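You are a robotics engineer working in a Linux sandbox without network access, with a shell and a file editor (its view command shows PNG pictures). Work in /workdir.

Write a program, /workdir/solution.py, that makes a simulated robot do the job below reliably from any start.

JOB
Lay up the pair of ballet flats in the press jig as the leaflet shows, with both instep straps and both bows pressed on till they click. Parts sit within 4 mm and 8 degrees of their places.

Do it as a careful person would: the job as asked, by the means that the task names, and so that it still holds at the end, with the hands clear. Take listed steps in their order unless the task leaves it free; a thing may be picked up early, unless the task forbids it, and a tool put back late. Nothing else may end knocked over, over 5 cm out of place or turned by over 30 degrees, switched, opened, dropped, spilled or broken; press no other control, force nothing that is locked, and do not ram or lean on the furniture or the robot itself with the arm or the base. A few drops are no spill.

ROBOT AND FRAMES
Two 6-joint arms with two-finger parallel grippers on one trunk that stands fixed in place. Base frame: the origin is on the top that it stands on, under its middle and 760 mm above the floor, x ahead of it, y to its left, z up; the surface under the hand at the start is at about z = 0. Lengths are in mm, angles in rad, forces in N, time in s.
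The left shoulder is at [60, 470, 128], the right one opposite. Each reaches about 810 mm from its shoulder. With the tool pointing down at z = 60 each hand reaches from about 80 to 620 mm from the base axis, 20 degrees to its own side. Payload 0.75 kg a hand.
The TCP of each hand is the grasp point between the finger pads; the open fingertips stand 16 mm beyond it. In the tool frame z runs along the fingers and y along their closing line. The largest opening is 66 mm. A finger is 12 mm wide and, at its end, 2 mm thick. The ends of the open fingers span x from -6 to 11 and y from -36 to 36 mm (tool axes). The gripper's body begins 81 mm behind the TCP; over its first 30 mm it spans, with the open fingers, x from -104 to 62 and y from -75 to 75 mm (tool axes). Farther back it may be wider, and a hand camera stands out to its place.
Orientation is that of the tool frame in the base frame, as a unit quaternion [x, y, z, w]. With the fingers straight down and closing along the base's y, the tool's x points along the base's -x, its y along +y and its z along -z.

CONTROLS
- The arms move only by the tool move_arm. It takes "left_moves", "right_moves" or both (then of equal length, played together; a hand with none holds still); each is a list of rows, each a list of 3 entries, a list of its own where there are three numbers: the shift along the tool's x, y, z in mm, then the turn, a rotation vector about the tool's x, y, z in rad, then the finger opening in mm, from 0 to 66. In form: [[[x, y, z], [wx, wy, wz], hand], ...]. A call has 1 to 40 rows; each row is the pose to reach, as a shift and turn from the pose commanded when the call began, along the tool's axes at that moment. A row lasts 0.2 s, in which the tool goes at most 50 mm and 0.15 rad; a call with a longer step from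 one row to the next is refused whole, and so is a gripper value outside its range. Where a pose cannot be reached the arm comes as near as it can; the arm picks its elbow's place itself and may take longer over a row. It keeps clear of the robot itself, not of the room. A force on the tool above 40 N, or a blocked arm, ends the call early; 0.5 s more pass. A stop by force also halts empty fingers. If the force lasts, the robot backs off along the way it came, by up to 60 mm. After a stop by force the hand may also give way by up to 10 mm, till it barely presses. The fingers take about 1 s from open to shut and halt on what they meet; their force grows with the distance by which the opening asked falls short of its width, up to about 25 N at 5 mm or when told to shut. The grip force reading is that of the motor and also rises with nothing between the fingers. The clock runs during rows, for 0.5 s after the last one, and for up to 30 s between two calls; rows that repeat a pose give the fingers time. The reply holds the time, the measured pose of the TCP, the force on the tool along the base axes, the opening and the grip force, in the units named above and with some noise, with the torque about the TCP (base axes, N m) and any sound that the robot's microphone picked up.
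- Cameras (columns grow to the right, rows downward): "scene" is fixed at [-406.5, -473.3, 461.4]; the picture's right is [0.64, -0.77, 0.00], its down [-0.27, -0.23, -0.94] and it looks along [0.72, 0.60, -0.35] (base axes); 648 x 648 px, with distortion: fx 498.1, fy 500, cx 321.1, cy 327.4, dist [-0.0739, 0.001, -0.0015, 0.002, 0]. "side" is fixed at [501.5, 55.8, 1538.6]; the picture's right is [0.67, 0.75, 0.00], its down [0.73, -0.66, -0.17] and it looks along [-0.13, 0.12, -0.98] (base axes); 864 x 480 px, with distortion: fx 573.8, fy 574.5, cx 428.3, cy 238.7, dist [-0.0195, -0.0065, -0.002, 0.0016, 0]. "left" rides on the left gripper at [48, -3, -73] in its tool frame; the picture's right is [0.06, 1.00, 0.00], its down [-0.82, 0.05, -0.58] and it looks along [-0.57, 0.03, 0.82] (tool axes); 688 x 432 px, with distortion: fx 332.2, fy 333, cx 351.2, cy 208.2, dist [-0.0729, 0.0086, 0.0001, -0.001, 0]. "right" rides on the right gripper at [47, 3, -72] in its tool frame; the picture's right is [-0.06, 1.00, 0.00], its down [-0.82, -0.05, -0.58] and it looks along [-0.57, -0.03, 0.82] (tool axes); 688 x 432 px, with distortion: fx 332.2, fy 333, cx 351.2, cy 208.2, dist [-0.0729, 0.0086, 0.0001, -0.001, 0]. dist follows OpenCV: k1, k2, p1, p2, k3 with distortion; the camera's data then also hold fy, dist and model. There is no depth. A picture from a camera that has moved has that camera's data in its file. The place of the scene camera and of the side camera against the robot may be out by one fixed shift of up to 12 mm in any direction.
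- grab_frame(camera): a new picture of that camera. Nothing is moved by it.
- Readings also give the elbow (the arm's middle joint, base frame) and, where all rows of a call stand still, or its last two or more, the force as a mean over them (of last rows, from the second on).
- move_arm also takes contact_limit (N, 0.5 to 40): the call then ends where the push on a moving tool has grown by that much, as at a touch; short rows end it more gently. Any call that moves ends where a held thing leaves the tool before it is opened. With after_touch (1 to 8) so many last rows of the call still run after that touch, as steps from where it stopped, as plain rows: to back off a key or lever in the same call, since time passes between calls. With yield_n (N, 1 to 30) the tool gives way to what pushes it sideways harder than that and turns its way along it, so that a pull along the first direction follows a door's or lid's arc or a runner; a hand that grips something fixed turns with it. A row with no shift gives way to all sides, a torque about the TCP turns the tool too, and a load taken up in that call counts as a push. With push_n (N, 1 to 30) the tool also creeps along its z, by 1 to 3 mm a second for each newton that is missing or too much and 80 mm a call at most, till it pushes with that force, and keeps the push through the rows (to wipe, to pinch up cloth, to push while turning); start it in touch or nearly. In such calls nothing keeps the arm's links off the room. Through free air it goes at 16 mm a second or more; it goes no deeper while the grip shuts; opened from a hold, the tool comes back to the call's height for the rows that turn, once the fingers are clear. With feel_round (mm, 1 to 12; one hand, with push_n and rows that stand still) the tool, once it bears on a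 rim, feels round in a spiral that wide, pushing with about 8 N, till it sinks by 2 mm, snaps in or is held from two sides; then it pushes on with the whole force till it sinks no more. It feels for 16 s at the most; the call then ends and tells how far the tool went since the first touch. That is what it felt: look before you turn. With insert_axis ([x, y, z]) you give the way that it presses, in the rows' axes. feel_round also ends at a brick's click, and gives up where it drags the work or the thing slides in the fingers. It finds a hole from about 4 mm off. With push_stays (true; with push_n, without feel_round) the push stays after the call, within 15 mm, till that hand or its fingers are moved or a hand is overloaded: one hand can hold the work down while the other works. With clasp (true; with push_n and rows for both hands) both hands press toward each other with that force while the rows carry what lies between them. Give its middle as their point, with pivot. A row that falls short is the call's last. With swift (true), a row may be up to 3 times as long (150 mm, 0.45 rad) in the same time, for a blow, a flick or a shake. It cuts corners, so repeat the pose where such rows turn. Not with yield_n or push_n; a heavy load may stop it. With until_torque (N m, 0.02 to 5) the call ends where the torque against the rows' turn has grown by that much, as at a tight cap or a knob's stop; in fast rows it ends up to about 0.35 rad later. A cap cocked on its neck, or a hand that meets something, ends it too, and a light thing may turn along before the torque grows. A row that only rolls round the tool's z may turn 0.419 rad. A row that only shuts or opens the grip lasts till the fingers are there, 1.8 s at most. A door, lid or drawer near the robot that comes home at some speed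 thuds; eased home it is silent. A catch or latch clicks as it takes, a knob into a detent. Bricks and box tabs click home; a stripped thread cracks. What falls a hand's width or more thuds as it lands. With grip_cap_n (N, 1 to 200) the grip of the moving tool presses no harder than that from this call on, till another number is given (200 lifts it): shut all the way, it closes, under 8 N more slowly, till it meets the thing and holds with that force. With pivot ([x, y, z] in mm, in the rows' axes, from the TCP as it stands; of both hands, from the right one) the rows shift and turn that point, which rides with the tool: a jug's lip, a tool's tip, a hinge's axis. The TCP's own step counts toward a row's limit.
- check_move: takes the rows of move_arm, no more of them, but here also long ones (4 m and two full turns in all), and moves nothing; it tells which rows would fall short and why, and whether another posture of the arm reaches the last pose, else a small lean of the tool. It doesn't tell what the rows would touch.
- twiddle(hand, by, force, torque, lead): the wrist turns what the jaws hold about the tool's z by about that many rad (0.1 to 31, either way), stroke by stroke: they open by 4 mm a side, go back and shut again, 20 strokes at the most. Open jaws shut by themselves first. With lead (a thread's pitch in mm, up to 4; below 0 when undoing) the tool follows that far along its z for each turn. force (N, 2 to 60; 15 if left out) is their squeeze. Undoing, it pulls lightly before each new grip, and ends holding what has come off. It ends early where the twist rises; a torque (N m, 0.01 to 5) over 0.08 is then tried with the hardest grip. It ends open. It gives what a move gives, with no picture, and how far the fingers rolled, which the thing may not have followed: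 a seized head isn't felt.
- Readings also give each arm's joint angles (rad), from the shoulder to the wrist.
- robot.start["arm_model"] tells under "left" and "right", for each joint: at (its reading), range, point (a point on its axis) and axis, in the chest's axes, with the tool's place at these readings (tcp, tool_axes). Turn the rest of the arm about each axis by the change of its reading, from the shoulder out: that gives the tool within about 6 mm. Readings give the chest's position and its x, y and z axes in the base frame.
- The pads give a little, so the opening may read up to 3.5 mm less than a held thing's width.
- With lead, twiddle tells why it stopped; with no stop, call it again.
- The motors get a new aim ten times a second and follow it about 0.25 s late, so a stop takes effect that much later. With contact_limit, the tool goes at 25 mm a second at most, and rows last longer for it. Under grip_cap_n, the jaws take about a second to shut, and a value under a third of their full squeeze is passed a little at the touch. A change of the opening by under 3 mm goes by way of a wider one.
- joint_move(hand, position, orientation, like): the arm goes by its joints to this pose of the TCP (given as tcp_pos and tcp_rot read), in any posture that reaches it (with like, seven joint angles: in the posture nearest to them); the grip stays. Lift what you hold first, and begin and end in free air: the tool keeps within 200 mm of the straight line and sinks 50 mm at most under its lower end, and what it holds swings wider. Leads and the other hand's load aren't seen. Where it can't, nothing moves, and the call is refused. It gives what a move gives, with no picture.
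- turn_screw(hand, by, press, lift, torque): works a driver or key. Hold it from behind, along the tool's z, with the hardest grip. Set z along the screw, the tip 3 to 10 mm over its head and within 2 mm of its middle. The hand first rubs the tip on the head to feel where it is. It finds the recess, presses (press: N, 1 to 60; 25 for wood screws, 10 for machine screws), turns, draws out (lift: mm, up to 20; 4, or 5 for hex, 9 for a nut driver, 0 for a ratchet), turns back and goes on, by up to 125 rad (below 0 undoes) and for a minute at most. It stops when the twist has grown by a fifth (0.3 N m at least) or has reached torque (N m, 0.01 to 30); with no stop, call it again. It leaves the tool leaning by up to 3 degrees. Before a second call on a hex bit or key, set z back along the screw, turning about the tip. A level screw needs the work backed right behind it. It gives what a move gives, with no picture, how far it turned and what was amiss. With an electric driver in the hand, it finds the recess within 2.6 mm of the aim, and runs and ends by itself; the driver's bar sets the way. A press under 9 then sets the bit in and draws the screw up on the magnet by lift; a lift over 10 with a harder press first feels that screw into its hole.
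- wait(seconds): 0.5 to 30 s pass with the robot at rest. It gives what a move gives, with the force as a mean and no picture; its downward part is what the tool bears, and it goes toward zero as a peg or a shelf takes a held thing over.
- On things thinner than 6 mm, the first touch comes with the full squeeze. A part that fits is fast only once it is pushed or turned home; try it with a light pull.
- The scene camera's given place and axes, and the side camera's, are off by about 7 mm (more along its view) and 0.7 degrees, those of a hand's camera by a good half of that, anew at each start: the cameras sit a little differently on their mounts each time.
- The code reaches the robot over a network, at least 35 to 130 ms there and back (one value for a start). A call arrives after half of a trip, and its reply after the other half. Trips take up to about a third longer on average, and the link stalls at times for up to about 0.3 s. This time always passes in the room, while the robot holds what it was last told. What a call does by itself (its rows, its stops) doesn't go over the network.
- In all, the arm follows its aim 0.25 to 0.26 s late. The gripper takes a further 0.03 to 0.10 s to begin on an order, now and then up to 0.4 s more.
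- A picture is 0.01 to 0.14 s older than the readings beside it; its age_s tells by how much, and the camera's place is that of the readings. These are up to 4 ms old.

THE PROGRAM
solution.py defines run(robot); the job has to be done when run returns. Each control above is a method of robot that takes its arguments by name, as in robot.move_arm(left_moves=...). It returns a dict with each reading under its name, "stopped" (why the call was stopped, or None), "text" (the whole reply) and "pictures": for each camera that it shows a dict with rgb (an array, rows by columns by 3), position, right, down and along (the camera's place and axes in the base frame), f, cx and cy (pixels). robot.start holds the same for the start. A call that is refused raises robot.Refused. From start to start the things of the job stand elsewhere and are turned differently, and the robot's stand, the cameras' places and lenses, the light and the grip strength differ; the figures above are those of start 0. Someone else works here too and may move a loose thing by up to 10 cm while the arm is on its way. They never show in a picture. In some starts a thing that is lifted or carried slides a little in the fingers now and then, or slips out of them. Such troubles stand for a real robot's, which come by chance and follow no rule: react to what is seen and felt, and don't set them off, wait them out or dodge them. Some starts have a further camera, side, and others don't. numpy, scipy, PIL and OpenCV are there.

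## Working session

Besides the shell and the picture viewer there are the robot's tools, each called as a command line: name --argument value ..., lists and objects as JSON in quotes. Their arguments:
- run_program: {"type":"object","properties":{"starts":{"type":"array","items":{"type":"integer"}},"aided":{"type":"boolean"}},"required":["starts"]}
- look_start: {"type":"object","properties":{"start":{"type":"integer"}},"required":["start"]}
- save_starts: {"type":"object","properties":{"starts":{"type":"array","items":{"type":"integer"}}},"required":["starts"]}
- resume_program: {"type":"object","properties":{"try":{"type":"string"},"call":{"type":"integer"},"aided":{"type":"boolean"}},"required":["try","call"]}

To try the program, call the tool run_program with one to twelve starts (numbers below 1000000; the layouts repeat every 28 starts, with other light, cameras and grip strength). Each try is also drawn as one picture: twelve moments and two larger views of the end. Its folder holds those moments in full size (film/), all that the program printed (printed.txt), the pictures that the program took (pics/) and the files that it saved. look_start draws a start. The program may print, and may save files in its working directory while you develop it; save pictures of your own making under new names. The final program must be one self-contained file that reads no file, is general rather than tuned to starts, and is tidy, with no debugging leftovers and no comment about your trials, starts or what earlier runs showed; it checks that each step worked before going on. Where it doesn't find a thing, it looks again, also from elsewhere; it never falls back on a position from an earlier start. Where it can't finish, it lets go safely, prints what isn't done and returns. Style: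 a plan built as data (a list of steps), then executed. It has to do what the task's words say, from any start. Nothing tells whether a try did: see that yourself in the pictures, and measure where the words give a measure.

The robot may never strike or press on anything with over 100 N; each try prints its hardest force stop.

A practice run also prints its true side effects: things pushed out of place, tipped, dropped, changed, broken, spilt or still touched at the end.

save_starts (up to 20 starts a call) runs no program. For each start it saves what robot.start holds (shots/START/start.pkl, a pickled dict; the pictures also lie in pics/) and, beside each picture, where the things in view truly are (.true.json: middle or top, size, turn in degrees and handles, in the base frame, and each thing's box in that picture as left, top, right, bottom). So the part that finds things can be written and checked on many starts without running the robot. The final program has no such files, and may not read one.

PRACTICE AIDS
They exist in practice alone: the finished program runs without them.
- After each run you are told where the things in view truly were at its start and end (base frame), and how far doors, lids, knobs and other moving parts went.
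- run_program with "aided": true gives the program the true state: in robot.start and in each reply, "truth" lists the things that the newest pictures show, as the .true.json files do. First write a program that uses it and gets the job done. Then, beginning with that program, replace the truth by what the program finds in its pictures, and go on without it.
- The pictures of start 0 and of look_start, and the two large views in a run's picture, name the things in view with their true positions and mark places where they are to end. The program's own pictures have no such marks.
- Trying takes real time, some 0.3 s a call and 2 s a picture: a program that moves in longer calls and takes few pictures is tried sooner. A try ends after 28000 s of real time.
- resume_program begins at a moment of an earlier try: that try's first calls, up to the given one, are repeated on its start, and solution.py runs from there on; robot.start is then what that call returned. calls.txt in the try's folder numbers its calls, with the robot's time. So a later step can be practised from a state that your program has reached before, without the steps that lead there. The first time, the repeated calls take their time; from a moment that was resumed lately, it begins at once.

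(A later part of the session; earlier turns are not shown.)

```bash
cd /workdir && cat src/l_worker* src/z_plan*
```

```text
# ---------------------------------------------------------------- the work

HOVER = 15.0
SLID = spread(2.5, 1.5, 0.04, 0.04)
SEATED = spread(0.8, 0.4, 0.01, 0.015)
SHIFTED = spread(7, 1, 0.02, 0.15)
SWUNG = np.array([6, 2, 5, 0.04, 0.15, 0.06])
PRESS_TRIES = [(0, 0), (0, 0), (1.2, 0), (-1.2, 0), (0, 1.1), (0, -1.1), (2.3, 0), (-2.3, 0), (1.3, 1.3), (-1.3, -1.3),
               (1.3, -1.3), (-1.3, 1.3)]
BENCH = Thing("bench", 1, pose())


class Aim(collections.namedtuple("Aim", "base place stop")):
    """A place in the frame of another thing, and the height there below which no fingertip can go."""

    @property
    def target(self):
        return self.base.pose @ self.place

    def tool(self, load):
        T = self.target @ inv(load.pose)
        tips = carry(inv(self.base.pose) @ T, FINGERTIP + [[-5, 0, 0], [5, 0, 0]])
        return raised(T, max(self.stop + 0.4 - tips[:, 2].min(), 0))

    def turned_to(self, thing):
        """The same aim turned half round, if the thing is the same either way and lies nearer to that."""
        turned = thing.kind in SAME_TURNED_ROUND and (inv(self.target) @ thing.pose)[0, 0] < 0
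        return self._replace(place=self.place @ flat(0, 0, 0, np.pi * turned))

    def miss(self, arm):
        return misfit(arm.load, arm.tool @ arm.load.pose, self.target)[0]


class Worker:
    def __init__(self, robot):
        self.robot, self.world, self.dice = robot, World(), np.random.default_rng(1)
        self.arms = {hand: Arm(robot, self.world, hand) for hand in HANDS}
        self.casts, self.laid, self.bow_upside_down = {}, {}, False

    def known(self, kind):
        return [thing for thing in self.world.all_of(kind) if thing not in self.laid.values()]

    def use(self, arm):
        """Gets the other arm out of the way."""
        for other in self.arms.values():
            if other is not arm:
                other.park()
        return arm

    # ------------------------------------------------------------ looking

    def look(self, arm, but=()):
        """Takes a picture, and with the known things in it makes sure of where the hand is."""
        picture = Picture(arm.picture(), self.casts[arm.hand])
        sight = Sight(self.world, arm.hand, arm.q, picture, arm.width, self.dice)
        sight.follow_all(but)
        return sight

    def look_round(self, arm):
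        """Takes pictures all round an arm's base and of the middle of the bench, and finds the camera's mount."""
        side, shots = SIDE[arm.hand], []
        views = [down(*shoulder(arm.hand)[:2] + 190 * np.array([np.cos(b), np.sin(b)]), 325, b, -0.21)
                 for b in np.radians([-35, -70, -105, 0, 35, 70, 105]) * side]
        views[3:3] = [down(230, 130 * side, 200, -0.44 * side), down(310, 190 * side, 170, -1.4 * side)]
        for T in views:
            arm.go_near(T)
            shots.append((arm.picture(), arm.q, arm.width))
        arm.set_opening(30)
        shots.append((arm.picture(), arm.q, arm.width))
        arm.set_opening(WIDE_OPEN)
        self.casts[arm.hand] = cast = np.median([unit(Picture.bench_colour(data["rgb"])) for data, _, _ in shots], 0)
        fingers = [(Picture(data, cast), Marks.of_fingers(opening)) for data, _, opening in (shots[5], shots[-1])]
        self.world.mounts[arm.hand] = fit_mount(fingers, arm.given_mount)
        return [Sight(self.world, arm.hand, q, Picture(data, cast), opening, self.dice) for data, q, opening in shots[:-1]]

    def survey(self):
        for arm in self.arms.values():
            arm.rise(max(290 - arm.tool[2, 3], 10))
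            arm.park()
        take_stock([sight for arm in self.arms.values() for sight in self.look_round(self.use(arm))])
        for kind in ("jig", "leaflet"):
            self.find(kind, 1)

    def view_of(self, arm, point, height):
        out = point[:2] - shoulder(arm.hand)[:2]
        distance = np.linalg.norm(out)
        r = np.clip(distance - 0.3 * height + 25, 170, 640 - 0.65 * height)
        tilt = np.clip(np.arctan2(distance - r + 48, height + 73) - 0.32, -0.3, 0.3)
        return down(*shoulder(arm.hand)[:2] + out * r / distance, height, np.arctan2(out[1], out[0]), tilt)

    def nearest_arm(self, point):
        return self.arms["left" if point[1] > 0 else "right"]

    def search_views(self, side, around):
        """Ever more views of the bench: first round a place where a thing was, then of all that the arms can reach."""
        if around is not None:
            arm = self.nearest_arm(around)
            yield arm, self.view_of(arm, around, 240)
            for angle in np.arange(4) * np.pi / 2:
                yield arm, self.view_of(arm, around + 85 * np.array([np.cos(angle), np.sin(angle), 0]), 170)
        for hand in HANDS[::side]:
            for radius, bearings in ((500, range(-100, 61, 20)), (270, range(105, -106, -35))):
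                for b in np.radians(bearings) * SIDE[hand]:
                    point = shoulder(hand) + radius * np.array([np.cos(b), np.sin(b), 0])
                    yield self.arms[hand], self.view_of(self.arms[hand], point, 180)

    def look_closely(self, arm, thing, yaw, but=()):
        """Looks at a thing from above, towards this yaw, and drawn back so that all of it shows."""
        size = thing.size.max()
        middle = carry(thing.pose, (0, 0, thing.size[2] / 3))
        self.use(arm).go_near(down(*middle + [0, 0, 61 + 0.3 * size], yaw) @ pose((10 + 0.25 * size, 0, 0)))
        return self.look(arm, but)

    def looks_round(self, arm, thing, but=()):
        """Close sights of a thing from ever more sides."""
        out = thing.pose[:2, 3] - shoulder(arm.hand)[:2]
        bearing = np.arctan2(out[1], out[0])
        first = np.sign(wrap(heading(arm.tool) + np.pi - bearing)) or 1
        for turn in (0.7, -0.7, 1.7, -1.7, 0):
            with contextlib.suppress(Mishap):
                yield self.look_closely(arm, thing, bearing + first * turn, but)

    def confirm(self, guess):
        """Looks closely at what may be a stray part, and adds it to the world if it is one."""
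        def near(points):
            return np.linalg.norm(points[:, :2] - guess.pose[:2, 3], axis=1) < 15 + 0.2 * guess.size.max()

        sights = list(itertools.islice(self.looks_round(self.nearest_arm(guess.pose[:3, 3]), guess), 3))
        found = strays(sights, guess.kind, near) if sights else []
        if not found or found[0].quality < 0.8 * LOOKS[guess.kind].quality:
            return False
        adopt(sights, found[0])
        found[0].handled = True
        return True

    def loose(self, kind, side):
        return [thing for thing in self.known(kind) if thing.side == side or kind not in HANDED]

    def is_missing(self, kind, side):
        if kind in SEATS and kind not in HANDED:
            return len(self.world.all_of(kind)) < 2
        return not self.loose(kind, side)

    def search(self, kind, side):
        dismissed = []
        for arm, T in self.search_views(side, self.world.lost.get(kind)):
            with contextlib.suppress(Mishap):
                self.use(arm).go_near(T)
                sight = self.look(arm)
                if kind not in SEATS:
                    discover([sight], kind)
                for guess in strays([sight], kind, on_work_area)[:2] if kind in SEATS else ():
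                    if guess.quality > 0.65 * LOOKS[kind].quality and all(gap(guess.pose, T) > 15 for T in dismissed):
                        if self.confirm(guess):
                            break
                        dismissed.append(guess.pose)
            if not self.is_missing(kind, side):
                self.world.lost.pop(kind, None)
                return

    def find(self, kind, side):
        """A thing of this kind that is not laid yet: the one already at work on, else the one farthest to this side."""
        if self.is_missing(kind, side):
            self.search(kind, side)
        if not self.loose(kind, side):
            for thing in self.known(kind):
                self.world.forget(thing)
            raise Mishap(f"no {kind} is to be seen")
        return max(self.loose(kind, side), key=lambda thing: (thing.handled, thing.pose[1, 3] * side))

    def sits(self, arm, thing, aim, slack):
        """Whether a part is seen to sit in its place; what seems amiss is looked at from further sides."""
        aim, seen = aim.turned_to(thing), 0
        for sight in self.looks_round(arm, thing, [thing]):
            seen += sight.follow(thing, SLID)
            across, high = misfit(thing, thing.pose, aim.target)
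            if seen >= 2 and across < 2.2 + slack and high < 2.0 + slack:
                return True
        if not seen:
            self.world.lose(thing, thing.pose[:3, 3])
        return False

    # ------------------------------------------------------------ picking up and putting down

    def pick(self, thing, hold):
        arm, grip, size = self.use(hold.arm), hold.grip, thing.size[0]
        over = max(thing.size[2] - grip.z, 0) + HOVER - 3
        arm.go_near(raised(thing.pose @ hold.tool, 45 + 0.3 * size) @ pose((10 + 0.25 * size, 0, 0)))
        seen = self.look(arm, [thing]).follow(thing, SLID, SHIFTED)
        if seen:
            arm.approach(raised(thing.pose @ hold.tool, over), from_afar=True)
            seen = self.look(arm, [thing]).follow(thing, SLID)
        if not seen:
            self.world.lose(thing, thing.pose[:3, 3])
            raise Mishap(f"the {thing.kind} is not where it was")
        arm.set_opening(grip.width + 12)
        for turn in range(5):
            if misfit(thing, arm.tool @ inv(hold.tool), thing.pose)[0] < 1.2 + 0.15 * turn:
                break
            arm.approach(raised(thing.pose @ hold.tool, over))
        thing.handled, thing.relayed = True, False
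        self.come_down(arm, raised(thing.pose @ hold.tool, 0.8 if grip.top - grip.z > 2.45 else -2.2))
        arm.set_opening(0)
        if not -4.5 < arm.width - grip.width < 2.5:
            width = arm.width
            self.world.loosen(thing, SLID)
            arm.set_opening(max(grip.width + 12, width + 6))
            raise Mishap(f"the fingers closed to {width:.0f} mm on the {thing.kind}")
        self.world.take(arm.hand, arm.q, thing)
        arm.load, arm.hold, arm.held_width = thing, hold, arm.width
        self.centre_between_fingers(thing, hold)
        arm.rise(40)
        if thing.kind in LARGE_KINDS:
            self.look_with_load(arm)

    @staticmethod
    def come_down(arm, T):
        """Lowers the fingers till their height is right, or till they touch."""
        extra, free = 0.0, arm.push
        for _ in range(4):
            arm.lower(raised(T, extra))
            miss = arm.tool[2, 3] - T[2, 3]
            if miss < 0.7 or arm.push > free + 5:
                break
            extra -= miss

    def centre_between_fingers(self, thing, hold):
        across = int(hold.grip.turn > 1)
        squeezed, held = spread(0.4, 0.3, 0.015, 0.05), spread(50, 50, 1, 0.015)
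        squeezed[1 - across], held[1 - across], held[3 + across] = 2.0, 0.4, 0.02
        self.world.loosen(thing, squeezed)
        self.world.pin(thing, inv(hold.tool), held)

    def look_with_load(self, arm):
        if not arm.holds_load:
            raise Mishap(f"the {arm.load.kind} slipped out of the fingers")
        if not self.look(arm).follow(arm.load, SLID, SWUNG):
            raise Mishap(f"the {arm.load.kind} does not show in the fingers")

    def bring_near(self, arm, aim):
        arm.go_near(raised(aim.tool(arm.load), 70) @ pose((25, 0, 0)))
        self.look_with_load(arm)

    def line_up(self, arm, aim, from_afar):
        """Brings the load exactly above its aim."""
        arm.approach(raised(aim.tool(arm.load), HOVER), from_afar)
        self.look_with_load(arm)
        for turn in range(7):
            if aim.miss(arm) < 0.45 + 0.07 * turn:
                break
            arm.approach(raised(aim.tool(arm.load), HOVER))

    def put(self, arm, aim):
        """Brings the load down onto its aim, and sees that it has got there."""
        self.bring_near(arm, aim)
        for attempt in range(5):
            self.line_up(arm, aim, attempt == 0)
            arm.lower(aim.tool(arm.load))
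            self.look_with_load(arm)
            if aim.miss(arm) < 1.2 + 0.3 * attempt:
                return
            arm.rise(HOVER + 10)
        raise Mishap(f"the {arm.load.kind} does not come to its place")

    def press_on(self, arm, aim):
        """Presses the load onto its aim till it clicks; where it does not, tries again a little to the side."""
        self.bring_near(arm, aim)
        for attempt, (x, y) in enumerate(PRESS_TRIES):
            beside = aim._replace(place=aim.place @ flat(x, y))
            self.line_up(arm, beside, attempt == 0)
            T, arm.clicked = beside.tool(arm.load), False
            for depth in range(0, 13, 2):
                arm.lower(raised(T, -depth))
                if arm.clicked:
                    return
                if arm.push > 15:
                    break
            arm.rise(HOVER + 10)
        self.bow_upside_down = arm.load.kind == "bow"
        raise Mishap(f"the {arm.load.kind} does not click")

    def release(self, arm, target):
        """Lets go of the load, which should come to rest at the target's height, and backs off upwards."""
        thing, arm.load = arm.load, None
        self.world.leave(arm.hand, arm.q, thing)
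        thing.pose = raised(thing.pose, target[2, 3] - thing.pose[2, 3])
        self.world.loosen(thing, spread(0.8, 0.6, 0.02, 0.02))
        arm.set_opening(arm.width + 11)
        self.back_off(arm)

    @staticmethod
    def back_off(arm):
        arm.rise(35)
        if arm.width < WIDE_OPEN - 3:
            arm.set_opening(WIDE_OPEN)

    def relay(self, thing, target):
        """Sets a thing down, as upright as can be, on a free spot from which an arm can bring it to its target."""
        arms, tool = list(self.arms.values()), tool_on_part(thing, GRIPS[thing.kind][0], 0, 0)
        layers = sorted(arms, key=lambda arm: pose_cost(arm, thing, target @ tool, 0, False))
        layers = layers[:1] + [arm for arm in layers[1:] if pose_cost(arm, thing, target @ tool, 0, False) < 5]
        hold, spot = best_relay(holds_of(arms, thing, grips_of(thing)), thing, layers)
        self.pick(thing, hold)
        self.put(hold.arm, Aim(BENCH, spot, 0))
        self.release(hold.arm, spot)
        if thing.topple:
            self.world.forget(thing)
            thing = come_to_rest(thing)
            self.world.add(hold.arm.hand, hold.arm.q, thing, spread(3, 0.4, 0.01, 0.05))
        thing.handled = thing.relayed = True

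    def aim_of(self, kind, side):
        seat = SEATS[kind]
        return Aim(self.laid.get((seat.base, side)) or self.find(seat.base, side), place_of(kind, side), seat.stop)

    def advance(self, kind, side, slack):
        """Makes one move with a part: into its place if it can go there at once, else to where it can."""
        aim, thing = self.aim_of(kind, side), self.find(kind, side)
        arm = self.nearest_arm(aim.target[:3, 3])
        if kind in SNAPPING or misfit(thing, thing.pose, aim.turned_to(thing).target)[0] > 4 or not self.sits(arm, thing, aim, slack):
            thing = self.find(kind, side)
            if self.bow_upside_down:
                thing.topple, self.bow_upside_down = thing.topple or 2, False
            holds = [] if thing.topple else holds_of(list(self.arms.values()), thing, GRIPS[kind][:1])
            choice = best_transfer(holds, thing, aim.target)
            if choice is None or choice[0].cost > (20 if thing.relayed else 10):
                return self.relay(thing, aim.target)
            self.lay(thing, choice[0], aim._replace(place=aim.place @ choice[1]), slack)
        self.laid[kind, side] = thing
        for covered in COVERS.get(kind, ()):
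            self.laid[covered, side].covered = True

    def lay(self, thing, hold, aim, slack):
        arm, snaps = hold.arm, thing.kind in SNAPPING
        self.pick(thing, hold)
        (self.press_on if snaps else self.put)(arm, aim)
        self.release(arm, aim.target)
        if not self.sits(arm, thing, aim, slack + snaps) or (snaps and not arm.clicked):
            raise Mishap(f"the {thing.kind} does not sit in its place")

    def set_aside(self, arm):
        """Sets the load down on a free spot; since it may have swung in the fingers, it goes there high up."""
        thing, high = arm.load, 50 + 0.5 * arm.load.size.max()
        spots = sorted(free_spots([arm], thing)[:400], key=lambda entry: entry[0] + gap(entry[1], arm.tool) / 100)[:30]
        spot = min(spots, key=lambda entry: entry[0] + pose_cost(arm, thing, entry[1] @ arm.hold.tool, arm.width))[1]
        thing.pose = inv(arm.hold.tool)
        T = Aim(BENCH, spot, 0).tool(thing)
        arm.rise(40)
        arm.go_near(raised(arm.tool, high - 30))
        arm.go_near(raised(T, high + 20))
        for height in (high / 2, HOVER):
            arm.lower(raised(T, height))
        self.come_down(arm, T)
        self.release(arm, spot)
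        self.world.lose(thing, spot[:3, 3])

    def recover(self):
        """After a mishap: sets aside what is still held, notes what has fallen, and gets the hands clear."""
        for arm in self.arms.values():
            for last in (False, False, True):
                with contextlib.suppress(Mishap):
                    if arm.load:
                        arm.wait(1.0)
                        if arm.holds_load and not last:
                            self.set_aside(arm)
                            break
                        self.world.lose(arm.load, arm.tool[:3, 3])
                        arm.load = None
                    if not arm.parked:
                        self.back_off(arm)
                    break


# ---------------------------------------------------------------- the plan

PLAN = [(kind, side) for kind in ("heel", "sole", "shank", "cushion", "insole", "gel", "upper", "strap", "bow")
        for side in (1, -1)]
MOST_MOVES = 10


def do_step(worker, kind, side):
    for move in range(MOST_MOVES):
        try:
            worker.advance(kind, side, slack=0.25 * move)
        except Mishap as mishap:
            print(f"{kind}: {mishap}")
            worker.recover()
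        if (kind, side) in worker.laid:
            return True
    return False


def run(robot):
    worker = Worker(robot)
    worker.survey()
    for kind, side in PLAN:
        if not do_step(worker, kind, side):
            print("not done:", kind, side)
            break
    for arm in worker.arms.values():
        arm.park()
```

```bash
cd /workdir && cat src/a_geom* src/b_colours* src/d_kin* src/f_world* src/g_sight*
```

```text
import collections
import contextlib
import functools
import itertools
import re

import cv2
import numpy as np
from scipy.interpolate import CubicSpline
from scipy.ndimage import gaussian_filter1d, maximum_filter1d
from scipy.spatial import Delaunay
from scipy.spatial.transform import Rotation


# ---------------------------------------------------------------- poses (4 x 4, mm)

def pose(position=(0, 0, 0), rotation=None):
    T = np.eye(4)
    T[:3, 3] = position
    if rotation is not None:
        T[:3, :3] = rotation
    return T


def rot_y(a):
    c, s = np.cos(a), np.sin(a)
    return np.array([[c, 0, s], [0, 1, 0], [-s, 0, c]])


def rot_z(a):
    c, s = np.cos(a), np.sin(a)
    return np.array([[c, -s, 0], [s, c, 0], [0, 0, 1]])


def flat(x, y, z=0.0, yaw=0.0):
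    return pose((x, y, z), rot_z(yaw))


def inv(T):
    return pose(-T[:3, :3].T @ T[:3, 3], T[:3, :3].T)


def carry(T, points):
    return np.asarray(points, float) @ T[:3, :3].T + T[:3, 3]


def step_pose(step):
    """The pose that a shift and a rotation vector stand for."""
    return pose(step[:3], cv2.Rodrigues(np.array(step[3:6], float))[0])


def pose_step(T):
    return np.r_[T[:3, 3], Rotation.from_matrix(T[:3, :3]).as_rotvec()]


def skew(v):
    return np.array([[0, -v[2], v[1]], [v[2], 0, -v[0]], [-v[1], v[0], 0]])


def adjoint(T):
    """Rewrites a small step in the frame T as a step in T's parent frame."""
    R = T[:3, :3]
    return np.block([[R, skew(T[:3, 3]) @ R], [np.zeros((3, 3)), R]])


def heading(T):
    return np.arctan2(T[1, 0], T[0, 0])


def lean(T):
    return np.arccos(np.clip(T[2, 2], -1, 1))


def gap(A, B):
    """How far apart two poses lie in plan."""
    return np.linalg.norm(A[:2, 3] - B[:2, 3])


def wrap(a):
    return (a + np.pi) % (2 * np.pi) - np.pi


def unit(v):
    return v / np.maximum(np.linalg.norm(v, axis=-1, keepdims=True), 1e-9)


# ---------------------------------------------------------------- materials

# Red and blue against green with their spread, and the brightness against the bench with its spread; all logarithms.
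MATERIALS = {
    "bench": (0.00, 0.00, 0.10, 0.00, 0.40),
    "plate": (-0.01, 0.05, 0.10, -0.20, 0.30),
    "rubber": (-0.06, 0.08, 0.10, -0.60, 0.20),
    "finger": (0.02, 0.04, 0.12, -1.60, 0.40),
    "paper": (0.03, 0.01, 0.10, 0.15, 0.30),
    "print": (0.02, 0.02, 0.14, -0.30, 0.30),
    "heel": (0.38, -0.27, 0.11, -0.90, 0.35),
    "sole": (0.20, -0.31, 0.09, -0.20, 0.40),
    "pocket": (0.21, -0.32, 0.11, -0.55, 0.40),
    "wood": (0.22, -0.30, 0.09, -0.30, 0.40),
    "steel": (-0.03, 0.05, 0.13, -0.50, 0.25),
    "cushion": (-0.45, -0.22, 0.12, -0.25, 0.40),
    "insole": (0.075, -0.10, 0.07, 0.12, 0.30),
    "window": (0.22, -0.29, 0.16, -0.50, 0.40),
    "gel": (-0.73, 0.41, 0.18, -0.30, 0.40),
    "pink": (0.74, 0.20, 0.16, -0.55, 0.55),
    "lining": (0.21, -0.12, 0.16, -0.80, 0.40),
    "piping": (0.16, 0.03, 0.14, 0.15, 0.30),
    "gold": (0.26, -0.80, 0.22, -0.65, 0.60),
    "ribbon": (0.02, 0.01, 0.08, 0.15, 0.15),
}
MATERIAL_NUMBER = {name: number for number, name in enumerate(MATERIALS)}
MATERIAL_TABLE = np.array(list(MATERIALS.values()))


# ---------------------------------------------------------------- the arms' geometry

HANDS = ("left", "right")
SIDE = {"left": 1, "right": -1}
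UPPER_ARM = np.array([59.55, 0.0, 300.0])
FOREARM, WRIST_TO_TCP = 300.0, 199.75
JOINT_LOW = np.array([-3.0, -1.75, 0.42, -2.9, 0.3, -2.98])
JOINT_HIGH = np.array([3.0, 1.17, 3.0, 2.9, 2.17, 2.98])
TOOL_DOWN = np.diag([-1.0, 1.0, -1.0])


def shoulder(hand):
    return np.array([60.0, 470.0 * SIDE[hand], 128.0])


def linkage(hand, q):
    """The tool's pose, and a point on each joint's axis with that axis."""
    sign = -SIDE[hand]
    waist = rot_z(sign * q[0])
    upper = waist @ rot_y(q[1])
    fore = upper @ rot_y(q[2])
    rolled = fore @ rot_z(sign * q[3])
    bent = rolled @ rot_y(q[4])
    base = shoulder(hand)
    elbow = base + upper @ UPPER_ARM
    wrist = elbow + fore[:, 2] * FOREARM
    axes = np.array([sign * waist[:, 2], waist[:, 1], waist[:, 1], sign * fore[:, 2], rolled[:, 1], sign * bent[:, 2]])
    tool = pose(wrist + bent[:, 2] * WRIST_TO_TCP, bent @ rot_z(sign * q[5]))
    return tool, np.array([base, base, elbow, wrist, wrist, wrist]), axes


def forward(hand, q):
    return linkage(hand, q)[0]


def jacobian(hand, q):
    """The tool's step, in its own frame, for a turn of each joint."""
    tool, points, axes = linkage(hand, q)
    R = tool[:3, :3]
    return np.vstack([(np.cross(axes, tool[:3, 3] - points) @ R).T, (axes @ R).T])


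def inverse(hand, T):
    """The joint angles, elbow up, for a pose of the tool; None where it lies too far."""
    sign = -SIDE[hand]
    wrist = T[:3, 3] - T[:3, 2] * WRIST_TO_TCP - shoulder(hand)
    bearing, out = np.arctan2(wrist[1], wrist[0]), np.hypot(wrist[0], wrist[1])
    length, crank = np.linalg.norm(UPPER_ARM), np.arctan2(UPPER_ARM[0], UPPER_ARM[2])
    cosine = (wrist @ wrist - length ** 2 - FOREARM ** 2) / (2 * length * FOREARM)
    if abs(cosine) > 1:
        return None
    bend = np.arccos(cosine)
    lift = np.arctan2(out, wrist[2]) - np.arctan2(FOREARM * np.sin(bend), length + FOREARM * cosine) - crank
    M = (rot_z(bearing) @ rot_y(lift + bend + crank)).T @ T[:3, :3]
    return np.array([sign * bearing, lift, bend + crank, sign * np.arctan2(M[1, 2], M[0, 2]),
                     np.arccos(np.clip(M[2, 2], -1, 1)), sign * np.arctan2(M[2, 1], -M[2, 0])])


def joint_room(q):
    """The least angle by which the joints stay inside their ranges."""
    return -1.0 if q is None else min((q - JOINT_LOW).min(), (JOINT_HIGH - q).min())


# ---------------------------------------------------------------- what is known of the arms and the things

def spread(across, up, tilt, turn):
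    return np.array([across, across, up, tilt, tilt, turn])


# An arm's errors: its joints' zeros, its stand, its flange, and a part that wanders with the posture.
ARM_SPREAD = np.r_[0.04, 0.015, 0.015, 0.045, 0.04, 0.05, spread(6, 6, 0.006, 0.006), spread(0.6, 0.6, 0.004, 0.004),
                   spread(0.4, 0.4, 0.002, 0.002)]
ARM_SLOT = {hand: slice(24 * k, 24 * k + 24) for k, hand in enumerate(HANDS)}


class Thing:
    """A rigid thing with its pose: in the base frame, or in the tool's frame of the hand that holds it."""

    def __init__(self, kind, side, T, topple=0):
        self.kind, self.side, self.pose, self.topple = kind, side, T, topple
        self.holder, self.finder, self.quality = None, None, 0.0
        self.covered, self.handled, self.relayed = False, False, False

    @property
    def meshes(self):
        return meshes_of(self.kind, self.side, self.topple)

    @property
    def points(self):
        return points_of(self.kind, self.side, self.topple)

    @property
    def size(self):
        return np.ptp(self.points, axis=0)


class World:
    """One Kalman filter over the errors of both arms and the poses of all things."""

    def __init__(self):
        self.errors = {hand: np.zeros(24) for hand in HANDS}
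        self.mounts, self.postures, self.things, self.lost = {}, {}, [], {}
        self.covariance = np.diag(np.tile(ARM_SPREAD, 2) ** 2)

    @contextlib.contextmanager
    def supposing(self):
        """What is added or taken in within this block is undone after it."""
        things, covariance = list(self.things), self.covariance.copy()
        errors, poses = {hand: self.errors[hand].copy() for hand in HANDS}, [thing.pose for thing in things]
        postures = dict(self.postures)
        yield
        self.things, self.covariance, self.errors, self.postures = things, covariance, errors, postures
        for thing, T in zip(things, poses):
            thing.pose = T

    def all_of(self, kind):
        return [thing for thing in self.things if thing.kind == kind]

    def start_anew(self, hand):
        """Forgets the things that only this arm knows, and keeps its errors as a good guess only."""
        for thing in [thing for thing in self.things if thing.finder == hand]:
            self.forget(thing)
        slot = ARM_SLOT[hand]
        self.covariance[slot, slot] = 2 * self.covariance[slot, slot] + 0.01 * np.diag(ARM_SPREAD ** 2)

    def stand_and_flange(self, hand):
        errors, at = self.errors[hand], pose(shoulder(hand))
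        return at @ step_pose(errors[6:12]) @ inv(at), step_pose(errors[12:18] + errors[18:])

    def tool(self, hand, q):
        """Where the tool truly is at these joint readings."""
        stand, flange = self.stand_and_flange(hand)
        return stand @ forward(hand, q + self.errors[hand][:6]) @ flange

    def joints(self, hand, T):
        """The joint readings at which the tool truly is at T; None where there are none."""
        stand, flange = self.stand_and_flange(hand)
        q = inverse(hand, inv(stand) @ T @ inv(flange))
        return None if q is None else q - self.errors[hand][:6]

    def slot(self, thing):
        first = 48 + 6 * self.things.index(thing)
        return slice(first, first + 6)

    def add(self, hand, q, thing, doubt):
        """Adds a thing that this hand's camera has shown, so that its place in plan is as unsure as the hand's."""
        self.things.append(thing)
        self.covariance = np.pad(self.covariance, (0, 6))
        slopes = adjoint(inv(thing.pose) @ self.tool(hand, q)) @ self.tool_slopes(hand, q)
        slopes[2:5] = 0
        self.change_frame(thing, thing.pose, slopes, None)
        self.loosen(thing, doubt)

    def forget(self, thing):
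        slot = self.slot(thing)
        self.covariance = np.delete(np.delete(self.covariance, slot, 0), slot, 1)
        self.things.remove(thing)

    def lose(self, thing, around):
        """Drops a thing from the map, to be searched for round this place."""
        self.lost[thing.kind] = around
        self.forget(thing)

    def loosen(self, thing, doubt):
        self.covariance[self.slot(thing), self.slot(thing)] += np.diag(doubt ** 2)

    def wander(self, hand, q):
        """In a new posture, part of what the last pictures told about the tool's place no longer holds."""
        keep, self.postures[hand] = np.exp(-1.5 * np.linalg.norm(q - self.postures.get(hand, q))), q
        slot = slice(ARM_SLOT[hand].stop - 6, ARM_SLOT[hand].stop)
        self.errors[hand][18:] *= keep
        self.covariance[slot] *= keep
        self.covariance[:, slot] *= keep
        self.covariance[slot, slot] += np.diag(ARM_SPREAD[18:] ** 2 * (1 - keep ** 2))

    def tool_slopes(self, hand, q):
        slopes = np.zeros((6, len(self.covariance)))
        slopes[:, ARM_SLOT[hand]] = np.hstack([jacobian(hand, q + self.errors[hand][:6]),
                                               adjoint(inv(self.tool(hand, q)) @ pose(shoulder(hand))), np.eye(6), np.eye(6)])
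        return slopes

    def in_tool(self, hand, q, thing):
        """A thing's pose in the tool's frame, and how its step there hangs on the filter's state."""
        T = thing.pose if thing.holder else inv(self.tool(hand, q)) @ thing.pose
        slopes = np.zeros((6, len(self.covariance))) if thing.holder else -adjoint(inv(T)) @ self.tool_slopes(hand, q)
        slopes[:, self.slot(thing)] += np.eye(6)
        return T, slopes

    def change_frame(self, thing, T, slopes, holder):
        change = np.eye(len(self.covariance))
        change[self.slot(thing)] = slopes
        self.covariance = change @ self.covariance @ change.T
        thing.pose, thing.holder = T, holder

    def take(self, hand, q, thing):
        self.change_frame(thing, *self.in_tool(hand, q, thing), hand)

    def leave(self, hand, q, thing):
        slopes = adjoint(inv(thing.pose)) @ self.tool_slopes(hand, q)
        slopes[:, self.slot(thing)] += np.eye(6)
        self.change_frame(thing, self.tool(hand, q) @ thing.pose, slopes, None)

    def seat(self, thing, base, place, doubt):
        """Puts a thing at this place in the frame of another."""
        slopes = np.zeros((6, len(self.covariance)))
        slopes[:, self.slot(base)] = adjoint(inv(place))
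        self.change_frame(thing, base.pose @ place, slopes, None)
        self.loosen(thing, doubt)

    def update(self, slopes, information, pull):
        """Takes in a measurement of slopes @ state, given as its information matrix and that times its innovation."""
        linked = self.covariance @ slopes.T
        gain = linked @ np.linalg.inv(np.eye(len(pull)) + information @ slopes @ linked)
        state = gain @ pull
        self.covariance -= gain @ information @ linked.T
        self.covariance = (self.covariance + self.covariance.T) / 2
        for hand in HANDS:
            self.errors[hand] += state[ARM_SLOT[hand]]
        for thing, step in zip(self.things, state[48:].reshape(-1, 6)):
            thing.pose = thing.pose @ step_pose(step)

    def pin(self, thing, T, doubt):
        """Takes in that a thing's pose is T."""
        slopes = np.zeros((6, len(self.covariance)))
        slopes[:, self.slot(thing)] = np.eye(6)
        self.update(slopes, np.diag(doubt ** -2.0), pose_step(inv(thing.pose) @ T) / doubt ** 2)

    def tie(self, thing, base, place, doubt):
        """Takes in that a thing lies at this place in the frame of another, unless that is too great a surprise."""
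        now = inv(base.pose) @ thing.pose
        slopes = np.zeros((6, len(self.covariance)))
        slopes[:, self.slot(thing)], slopes[:, self.slot(base)] = np.eye(6), -adjoint(inv(now))
        step = pose_step(inv(now) @ place)
        if step @ np.linalg.solve(slopes @ self.covariance @ slopes.T + np.diag(doubt ** 2), step) > 40:
            return False
        self.update(slopes, np.diag(doubt ** -2.0), step / doubt ** 2)
        return True


# ---------------------------------------------------------------- following things in a picture

class Sight:
    """One picture of a hand's camera, with the joint readings and the opening at which it was taken."""

    def __init__(self, world, hand, q, picture, opening, dice):
        self.world, self.hand, self.q, self.picture, self.dice = world, hand, q, picture, dice
        self.fits = {}
        picture.hide_fingers(world.mounts[hand], opening)

    @property
    def camera(self):
        return self.world.tool(self.hand, self.q) @ self.world.mounts[self.hand]

    @property
    def things(self):
        return [thing for thing in self.world.things if {thing.holder, thing.finder} <= {None, self.hand}]

    def expected(self, thing):
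        return inv(self.world.mounts[self.hand] if thing.holder else self.camera) @ thing.pose

    def share_shown(self, thing):
        points = probes_of("leaflet")[0][0] if thing.kind == "leaflet" else thing.points
        return self.picture.shows(carry(self.expected(thing), points)).mean()

    def size_shown(self, thing):
        return self.share_shown(thing) * thing.size[:2].sum() / np.linalg.norm(self.expected(thing)[:3, 3])

    def cover(self, thing, material=None):
        """The pixels on which a thing should show, with a small margin; if it has this material, only those of it."""
        mask, T = np.zeros_like(self.picture.clear), self.expected(thing)
        shapes = [face for mesh in thing.meshes if mesh.material == material
                  for face in carry(T, mesh.points)[mesh.faces] if np.linalg.det(face) < 0] or [carry(T, thing.points)]
        if thing.kind == "leaflet":
            shapes = [np.linspace(shapes[0][:4], np.roll(shapes[0][:4], 1, 0), 20).reshape(-1, 3)]
        for points in (points[points[:, 2] > 10] for points in shapes):
            if len(points) > 2:
                cv2.fillConvexPoly(mask, cv2.convexHull(np.int32(self.picture.pixels(points).round())), 1)
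        return cv2.dilate(mask, np.ones((5, 5))) > 0

    def heights(self, pixels):
        """The heights of what should show at these pixels."""
        camera, rays = self.camera, self.picture.rays(pixels)
        pieces = [piece for thing in self.things if thing.kind != "leaflet" and self.share_shown(thing) > 0
                  for piece in pieces_of(thing.meshes, self.expected(thing))]
        depth = np.minimum(cast_rays(pieces, rays)[0], 1e4)
        return np.maximum(carry(camera, rays * depth[:, None])[:, 2], 0)

    def others(self, thing):
        """The pieces of the other things that may lie before or behind this one."""
        def box(points):
            xy = points[:, :2] / np.maximum(points[:, 2:], 1e-3)
            return xy.min(0), xy.max(0)

        low, high = box(carry(self.expected(thing), thing.points))
        pieces = []
        for other in self.things:
            if other is not thing:
                T = self.expected(other)
                points = carry(T, other.points)
                start, end = box(points)
                if points[:, 2].max() > 10 and (start < high + 0.05).all() and (end > low - 0.05).all():
                    pieces += pieces_of(other.meshes, T)
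        return pieces

    def fit(self, thing, extra=np.zeros(6)):
        """Fits a thing near its expected pose, which may be out by an extra doubt; tells how great a surprise that is."""
        self.world.wander(self.hand, self.q)
        _, slopes = self.world.in_tool(self.hand, self.q, thing)
        expected = self.expected(thing)
        narrow = slopes @ self.world.covariance @ slopes.T + self.floor(thing, expected)
        wide = narrow + np.diag(extra ** 2)
        fit = Fit(self.picture, thing.meshes, expected, wide, self.others(thing), self.dice)
        step = pose_step(inv(expected) @ fit.pose)
        fit.surprise, fit.jump = step @ np.linalg.solve(wide, step), step @ np.linalg.solve(narrow, step)
        return fit

    @staticmethod
    def floor(thing, T):
        """The covariance that no number of marks brings down, since shapes and edges are only known so well."""
        size = thing.size[:2]
        ray = inv(T)[:3, 3]
        distance = np.linalg.norm(ray)
        blur = 0.1 + 0.0006 * distance
        floor = np.diag(np.r_[[blur] * 3, 3 * blur / size[1], 3 * blur / size[0], 1.5 * blur / size.max()] ** 2)
        floor[:3, :3] += np.outer(ray, ray) * (2 * blur / size.mean()) ** 2
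        return floor

    def take_in(self, thing, fit):
        _, slopes = self.world.in_tool(self.hand, self.q, thing)
        pull = fit.information @ pose_step(inv(self.expected(thing)) @ fit.pose) + fit.pull
        damping = np.linalg.inv(np.eye(6) + fit.information @ self.floor(thing, fit.pose))
        self.world.update(slopes, damping @ fit.information, damping @ pull)

    def follow(self, thing, *extras):
        """Looks for a thing where it is expected, then ever farther off, and takes in what is seen."""
        extra, fit = None, self.fit(thing)
        for doubt in extras:
            if fit.quality > LOOKS[thing.kind].quality + 0.1 and fit.surprise < 12:
                break
            other = self.fit(thing, doubt)
            if other.surprise < 30 and (other.quality > fit.quality + 0.04 or fit.surprise > 12):
                extra, fit = doubt, other
        self.fits[thing] = fit
        if fit.quality < 0.75 * LOOKS[thing.kind].quality or fit.surprise > 30:
            return False
        if extra is not None and fit.jump > 12:
            self.world.loosen(thing, extra)
        self.take_in(thing, fit)
        return True

    def follow_all(self, but=(), most=5):
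        """Follows the things that show largest."""
        things = [thing for thing in self.things if not thing.holder and not thing.covered and thing not in but]
        things = [thing for thing in things if thing.kind != "leaflet" and self.share_shown(thing) > 0.2]
        return [thing for thing in sorted(things, key=self.size_shown, reverse=True)[:most] if self.follow(thing)]
```

```bash
cd /workdir && cat src/h_finding* src/i_room*
```

```text
# ---------------------------------------------------------------- finding things in a picture

# For each kind: the material that betrays it, the height at which it is kept, the share of its edges that shows in a
# true fit, the turns (degrees) that its colour alone cannot tell apart, and the kinds that show the same colour.
Looks = collections.namedtuple("Looks", "material height quality turns alike")
LOOKS = {
    "insole": Looks("insole", PEDESTAL_TOP, 0.78, (0, 180), ()),
    "upper": Looks("pink", 0, 0.58, (0, 180), ()),
    "sole": Looks("sole", 0, 0.70, (0, 180), ("tray",)),
    "jig": Looks("rubber", 0, 0.62, (0, 180), ()),
    "leaflet": Looks("pink", 0, 0.65, (0,), ("upper",)),
    "tray": Looks("wood", 0, 0.65, (0,), ("sole",)),
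    "heel": Looks("heel", 0, 0.78, (0, 60, 120, 180, 240, 300), ("upper",)),
    "cushion": Looks("cushion", PEDESTAL_TOP, 0.78, (0, 90), ()),
    "gel": Looks("gel", PEDESTAL_TOP, 0.70, (0, 45, 90, 135), ()),
    "shank": Looks("steel", PEDESTAL_TOP, 0.78, (0,), ("jig",)),
    "strap": Looks("pink", 0, 0.72, (0,), ("upper",)),
    "bow": Looks("gold", 0, 0.60, (0, 30, 60, 90, 120, 150), ("upper", "strap")),
}
LARGE_KINDS = ("insole", "upper", "sole", "jig", "leaflet", "tray")


def on_work_area(points):
    x, y = points[..., 0], np.abs(points[..., 1])
    from_shoulder = np.hypot(x - shoulder("left")[0], y - shoulder("left")[1])
    return (x > -90) & (from_shoulder < 670) & (from_shoulder > 95) & (np.hypot(x, y) > 55)


@functools.lru_cache(None)
def probes_of(kind, topple=0):
    """Points that show the kind's material, and points round them that do not, each with the side it is seen from."""
    if kind == "leaflet":
        inside = on_leaflet([(u + du, v + dv) for u, v in LEAFLET_SHOES for du, dv in ((0, 0), (2, 3), (-2, -3))])
        outside = on_leaflet([(u, v) for u in (-160, -50, -10, 30, 60, 141, 170) for v in (25, 50, 75, 100)])
        return [(points, np.tile([-1.0, 0, 0.6], (len(points), 1))) for points in (inside, outside)]
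    meshes = [mesh for mesh in meshes_of(kind, 1, topple) if mesh.material == LOOKS[kind].material]
    corners = np.vstack([mesh.points[mesh.faces] for mesh in meshes])
    normals = np.cross(corners[:, 1] - corners[:, 0], corners[:, 2] - corners[:, 0])
    area = np.linalg.norm(normals, axis=1) * (unit(normals)[:, 2] > -0.3)
    dice = np.random.default_rng(0)
    face = np.searchsorted(np.cumsum(area), (np.arange(60) + 0.5) / 60 * area.sum())
    inside = (dice.dirichlet(np.ones(3), 60)[..., None] * corners[face]).sum(1), unit(normals[face])
    plan = np.zeros((300, 300), np.uint8)
    for triangle in corners:
        cv2.fillConvexPoly(plan, np.int32(triangle[:, :2].round() + 150), 1)
    margin = int(np.clip(np.sqrt(plan.sum()) / 10, 3, 7))
    plan = cv2.dilate(plan, cv2.getStructuringElement(cv2.MORPH_ELLIPSE, (2 * margin + 1,) * 2))
    border = np.vstack(cv2.findContours(plan, cv2.RETR_EXTERNAL, cv2.CHAIN_APPROX_NONE)[0])[:, 0] - 150.0
    border = border[np.linspace(0, len(border), 36, endpoint=False).astype(int)]
    points = corners.reshape(-1, 3)
    distance = np.linalg.norm(border[:, None] - points[:, :2], axis=2)
    nearby = distance < distance.min(1, keepdims=True) + 5
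    outward = ring(unit(grown(border, -1) - border), 0)
    outside = np.vstack([ring(border, np.where(nearby, points[:, 2], np.inf).min(1)),
                         ring(border, np.where(nearby, points[:, 2], 0).max(1))])
    return inside, (outside, np.vstack([outward, -outward]) + [0, 0, 0.2])


def colour_scores(picture, layer, camera, probes, places, height):
    """For places (x, y, turn): how much more a thing's material shows on it than round it."""
    c, s, zero = np.cos(places[:, 2]), np.sin(places[:, 2]), np.zeros(len(places))
    turns = np.stack([c, -s, zero, s, c, zero, zero, zero, zero + 1], 1).reshape(-1, 3, 3)
    offsets = ring(places[:, :2], height) - camera[:3, 3]
    to_camera = np.float32(turns.transpose(0, 2, 1) @ camera[:3, :3])
    eyes = np.float32(-(offsets[:, None] @ turns))
    means, shares = [], []
    for points, normals in probes:
        rays = np.float32(points) - eyes
        facing = (rays * np.float32(normals)).sum(2) < 0
        value, shown = np.moveaxis(picture.sample(layer, rays @ to_camera), 2, 0) * facing
        means.append(value.sum(1) / (shown.sum(1) + 1))
        shares.append(shown.sum(1) / (facing.sum(1) + 1e-6))
    return (means[0] - means[1]) * np.minimum(np.minimum(*shares) / 0.75, 1) ** 0.7


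def colour_layer(sight, kind, astray):
    """For each pixel how much it looks like this kind and like nothing known, and whether it tells anything."""
    looks, picture = LOOKS[kind], sight.picture
    known = np.zeros(picture.clear.shape, bool)
    for thing in sorted(sight.things, key=lambda thing: thing.pose[2, 3]):
        if thing.kind in (kind, "leaflet") + looks.alike:
            known[sight.cover(thing, looks.material if astray else None)] = True
        elif astray and thing.kind in HANDED:
            known[sight.cover(thing)] = False
    return np.float32(np.dstack([picture.layer(looks.material) * ~known, picture.clear & ~(known & astray)]))


def colour_places(sight, kind, within, astray=False, topple=0):
    """Poses at which the colours of the picture would fit a thing of this kind, each with its score."""
    picture, camera, dice = sight.picture, sight.camera, sight.dice
    layer, probes, found = colour_layer(sight, kind, astray), probes_of(kind, topple), []
    count, labels, boxes, _ = cv2.connectedComponentsWithStats(np.uint8(layer[..., 0] > 0.5))
    anchors = probes[0][0]
    breadth = np.ptp(anchors[:, :2], axis=0)
    for label in 1 + np.argsort(-boxes[1:, cv2.CC_STAT_AREA])[:12]:
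        if boxes[label, cv2.CC_STAT_AREA] < 8:
            break
        pixels = np.argwhere(labels == label)[:, ::-1]
        some = pixels[dice.integers(len(pixels), size=600)]
        height = np.percentile(sight.heights(some[:60]), 75) + 2 if astray else LOOKS[kind].height
        rays = picture.rays(some) @ camera[:3, :3].T
        anchor, turn = anchors[dice.integers(len(anchors), size=600)], dice.uniform(-np.pi, np.pi, 600)
        depth = (height + anchor[:, 2] - camera[2, 3]) / np.minimum(rays[:, 2], -1e-3)
        if kind != "leaflet" and len(pixels) * (np.median(depth) / picture.focal) ** 2 < 0.06 * breadth.prod():
            continue
        spot = (camera[:3, 3] + rays * depth[:, None]) @ [1, 1j, 0] - anchor @ [1, 1j, 0] * np.exp(1j * turn)
        places = np.c_[spot.real, spot.imag, turn]
        places = places[within(places)]
        if len(places) < 20:
            continue
        jitter = np.array([0.12 * breadth.min() + 1] * 2 + [0.15])
        for _ in range(4):
            scores = colour_scores(picture, layer, camera, probes, places, height)
            best = np.argsort(-scores)[:16]
            top, score = places[best], scores[best[0]]
            if score < 0.15:
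                break
            places, jitter = np.vstack([top, np.repeat(top, 14, 0) + dice.normal(size=(224, 3)) * jitter]), 0.55 * jitter
        if score > (0.25 if astray else 0.35):
            found.append((score, flat(top[0, 0], top[0, 1], height, top[0, 2])))
    return found


def take_in_all(sights, thing, doubt):
    """Adds a thing and fits it in each of the sights; returns the mean quality of these fits."""
    sights[0].world.add(sights[0].hand, sights[0].q, thing, doubt)
    qualities, weights = [], []
    for sight in sights:
        fit = sight.fit(thing)
        if fit.quality > 0.4 and fit.surprise < 30:
            sight.take_in(thing, fit)
        elif not qualities:
            return 0.0
        qualities.append(fit.quality * (fit.surprise < 30))
        weights.append(fit.count)
    return np.average(qualities, weights=weights) if sum(weights) > (60 if thing.kind in LARGE_KINDS else 14) else 0.0


def tried_out(sights, thing, doubt):
    """A thing as it would be fitted in these sights, with the quality of that, while the world stays as it is."""
    with sights[0].world.supposing():
        thing.quality = take_in_all(sights, thing, doubt)
    return thing


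def best_sights(sights, first, thing):
    others = (sight for sight in sights if sight is not first and sight.share_shown(thing) > 0.45)
    return [first] + sorted(others, key=lambda sight: -sight.size_shown(thing))[:2]


def best_variant(sights, kind, T, doubt, topple=0):
    """Of the ways in which a thing of this kind could lie at T, the one that fits best."""
    variants = [Thing(kind, side, T @ flat(0, 0, 0, np.radians(turn)), topple)
                for side in ((1, -1) if kind in HANDED else (1,)) for turn in LOOKS[kind].turns]
    return max((tried_out(sights, thing, doubt) for thing in variants), key=lambda thing: thing.quality)


def level_doubt(kind):
    return spread(8, 0.4, 0.004, 0.08) if kind in LARGE_KINDS else spread(4, 0.4, 0.004, 0.22)


def discover(sights, kind, within=on_work_area):
    """Adds the things of this kind that the sights show and the world does not know yet; returns them."""
    places = sorted((entry + (sight,) for sight in sights for entry in colour_places(sight, kind, within)),
                    key=lambda entry: -entry[0])
    tried, new, apart = [], [], 45 if kind in LARGE_KINDS else 22
    for _, T, sight in places[:14]:
        known = [thing.pose for thing in sight.things if thing.kind == kind and not thing.holder]
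        if any(gap(T, other) < apart for other in known) or sum(gap(T, other) < 15 for other in tried) > 1:
            continue
        tried.append(T)
        chosen = best_sights(sights, sight, Thing(kind, 1, T))
        thing = best_variant(chosen, kind, T, level_doubt(kind))
        if thing.quality > LOOKS[kind].quality:
            thing.pose = flat(*thing.pose[:2, 3], T[2, 3], heading(thing.pose))
            thing.quality = take_in_all(chosen, thing, level_doubt(kind))
            new.append(thing)
            if kind in ("jig", "leaflet"):
                break
    return new


def strays(sights, kind, within):
    """Ways in which a part may lie that has fallen or been moved, toppled or on other things; the likeliest first."""
    found, doubt = [], np.maximum(level_doubt(kind), spread(0, 7, 0.1 if kind in LARGE_KINDS else 0.2, 0))
    for sight in sights:
        for topple in (0,) + TOPPLES.get(kind, ()):
            for _, T in sorted(colour_places(sight, kind, within, True, topple), key=lambda entry: -entry[0])[:3]:
                found.append(best_variant(best_sights(sights, sight, Thing(kind, 1, T)), kind, T, doubt, topple))
    return sorted(found, key=lambda thing: -thing.quality)


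def adopt(sights, stray):
    """Adds a stray part to the world; as lying level on what is under it, if that fits about as well."""
    world, sights = sights[0].world, sorted(sights, key=lambda sight: -sight.size_shown(stray))
    height = np.percentile(ground(world.things, carry(stray.pose, stray.points)), 97)
    level = Thing(stray.kind, stray.side, flat(*stray.pose[:2, 3], height, heading(stray.pose)), stray.topple)
    doubt = np.maximum(level_doubt(stray.kind), spread(0, 1.5, 0.06, 0))
    if tried_out(sights, level, level_doubt(stray.kind)).quality > stray.quality - 0.04:
        stray.pose, doubt = flat(*level.pose[:2, 3], height, heading(level.pose)), level_doubt(stray.kind)
    take_in_all(sights, stray, doubt)


def find_tray(sights, insole):
    """The tray lies under the insole, with the small parts on the shoe's outer side."""
    x, y = INSOLE_ON_TRAY
    tray = Thing("tray", 1, insole.pose @ flat(-x, -y * insole.side, -PEDESTAL_TOP, np.pi * (insole.side < 0)))
    chosen = sorted(sights, key=lambda sight: -sight.size_shown(tray))[:3]
    if take_in_all(chosen, tray, spread(3, 0.4, 0.004, 0.02)) < LOOKS["tray"].quality:
        sights[0].world.forget(tray)


def over(things, margin=0.0):
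    """A test of whether points lie, in plan, within the bounds of any of these things."""
    def test(points):
        hits = np.zeros(len(points), bool)
        for thing in things:
            local = carry(inv(thing.pose), ring(points[:, :2], 0))[:, :2]
            hits |= ((local > thing.points[:, :2].min(0) - margin) & (local < thing.points[:, :2].max(0) + margin)).all(1)
        return hits
    return test


def survey_alone(sights):
    """Works out one arm's errors from the large parts, then finds these anew with the errors known."""
    world, hand = sights[0].world, sights[0].hand

    def near(points):
        return on_work_area(points) & (np.linalg.norm(points[:, :2] - shoulder(hand)[:2], axis=1) < 760)

    for sight in sights:
        sight.follow_all()
        for kind in ("insole", "upper", "sole"):
            for thing in discover([sight], kind, near):
                thing.finder = hand
    world.start_anew(hand)
    for kind in ("insole", "upper", "sole", "jig"):
        for thing in discover(sights, kind, near):
            thing.finder = hand


def join_surveys(world):
    """Makes one thing of each that both arms have found, which ties the arms' frames together."""
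    left, right = ([thing for thing in world.things if thing.finder == hand] for hand in HANDS)
    pairs = [(a, b) for a in left for b in right if (a.kind, a.side) == (b.kind, b.side) and gap(a.pose, b.pose) < 100]
    for pair in sorted(pairs, key=lambda pair: LOOKS[pair[0].kind].quality - min(thing.quality for thing in pair)):
        worse, better = sorted(pair, key=lambda thing: thing.quality)
        if worse in world.things and better in world.things:
            world.tie(worse, better, np.eye(4), spread(1, 1, 0.01, 0.01))
            world.forget(worse)
    for thing in sorted(world.things, key=lambda thing: thing.quality):
        thing.finder = None
        if any(other is not thing and other.kind == thing.kind and gap(other.pose, thing.pose) < 35 for other in world.things):
            world.forget(thing)


def take_stock(sights):
    world = sights[0].world
    for hand in HANDS:
        survey_alone([sight for sight in sights if sight.hand == hand])
    join_surveys(world)
    discover(sights, "insole")
    for insole in world.all_of("insole"):
        find_tray(sights, insole)
    trays = world.all_of("tray")
    for sole in world.all_of("sole"):
        if over(trays)(sole.pose[None, :3, 3]):
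            world.forget(sole)
    for kind in ("upper", "sole", "leaflet"):
        discover(sights, kind)
    for sight in sights:
        sight.follow_all()
    for kind in ("heel", "strap", "bow", "cushion", "gel", "shank"):
        discover(sights, kind, over(trays) if LOOKS[kind].height else on_work_area)


# ---------------------------------------------------------------- room to move

# Balls (x, y, z, radius) that enclose the gripper's body, and the finger on its +y side when shut.
BODY_BALLS = np.array([(0, 50, -102, 32), (0, -50, -102, 32), (0, 0, -105, 38), (44, 0, -88, 24), (-80, 0, -118, 34),
                       (-42, 0, -122, 34), (0, 0, -150, 42), (0, 0, -200, 45)], float)
FINGER_BALLS = np.array([(3, 0.5, 13, 3), (2, 1.5, 4, 6), (0, 4, -10, 10), (0, 8, -28, 15), (0, 12, -56, 24)], float)
TRUNK = (((0, 0, 0), (0, 0, 70), 56), ((0, 0, 70), (-60, 0, 700), 36))
EASEL_DEPTH, EASEL_HEIGHT = 175.0, 266.0


def box_distance(points, low, high):
    beyond = np.maximum(low - points, points - high)
    return np.linalg.norm(np.maximum(beyond, 0), axis=1) + np.minimum(beyond.max(1), 0)


def rod_distance(points, start, end, radius):
    start, along = np.asarray(start, float), np.subtract(end, start)
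    share = np.clip((points - start) @ along / (along @ along), 0, 1)
    return np.linalg.norm(points - start - share[:, None] * along, axis=1) - radius


def thing_distance(thing, points):
    local = carry(inv(thing.pose), points)
    if thing.kind == "leaflet":
        before = local @ [-np.cos(LEAFLET_LEAN), 0, np.sin(LEAFLET_LEAN)]
        return np.maximum(before, box_distance(local, np.array([0, -212, 0]), np.array([EASEL_DEPTH, 212, EASEL_HEIGHT])))
    return box_distance(local, thing.points.min(0), thing.points.max(0))


def ground(things, points):
    """The height of what lies under each of these points."""
    view = inv(pose([*points[:, :2].mean(0), 2000], TOOL_DOWN))
    pieces = [piece for thing in things if thing.kind != "leaflet" for piece in pieces_of(thing.meshes, view @ thing.pose)]
    rays = carry(view, points)
    return np.maximum(2000 - cast_rays(pieces, rays / rays[:, 2:])[0], 0)


def placed(T, balls):
    return np.c_[carry(T, balls[:, :3]), balls[:, 3]]


def finger_balls(opening):
    one = FINGER_BALLS + [0, opening / 2, 0, 0]
    return np.vstack([one, one * [1, -1, 1, 1]])


def load_balls(thing, T):
    """A thing's bounds as a grid of balls without size, for its pose T."""
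    low, high = thing.points.min(0), thing.points.max(0)
    grid = np.meshgrid(*[np.linspace(a, b, 2 + int((b - a) / 45)) for a, b in zip(low, high)], 0)
    return placed(T, np.stack(grid, -1).reshape(-1, 4))


def link_balls(hand, q):
    _, (_, _, elbow, wrist, _, _), _ = linkage(hand, q)
    return ring(np.linspace(elbow, wrist, 4, endpoint=False), 42)


def room_among(things, balls):
    """The least distance between balls and things, or the bench."""
    distances = [balls[:, 2]] + [thing_distance(thing, balls[:, :3]) for thing in things]
    return (np.min(distances, axis=0) - balls[:, 3]).min()


def cell_distance(world, hand, points):
    """How far points are from what stands tall: the trunk, the easel, the arm's own base and the box behind that."""
    top, y = shoulder(hand), shoulder(hand)[1]
    rods = TRUNK + ((top * [1, 1, 0], top, 86), (top * [1, 1, 0], top * [1, 1, 0.1], 134), ((-75, y, 25), (0, y, 25), 58))
    easels = [thing_distance(easel, points) for easel in world.all_of("leaflet")]
    return np.min([rod_distance(points, *rod) for rod in rods] + easels, axis=0)


def room_for_arm(world, hand, q, extra):
    """The room that the cell leaves an arm at these joint readings, with further balls given in its tool's frame."""
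    balls = np.vstack([placed(world.tool(hand, q), np.vstack([BODY_BALLS, extra])), link_balls(hand, q + world.errors[hand][:6])])
    return (cell_distance(world, hand, balls[:, :3]) - balls[:, 3]).min()


def clash(things, balls):
    """By how much balls, if they come from above, sink into things."""
    near = [thing for thing in things if (thing_distance(thing, balls[:, :3]) < balls[:, 3]).any()]
    rims = (balls[:, None, :3] + balls[:, None, 3:] * ring(circle(0.85, steps=6), -0.3)).reshape(-1, 3)
    return max((ground(near, rims) - rims[:, 2]).max(), 0) if near else 0.0
```

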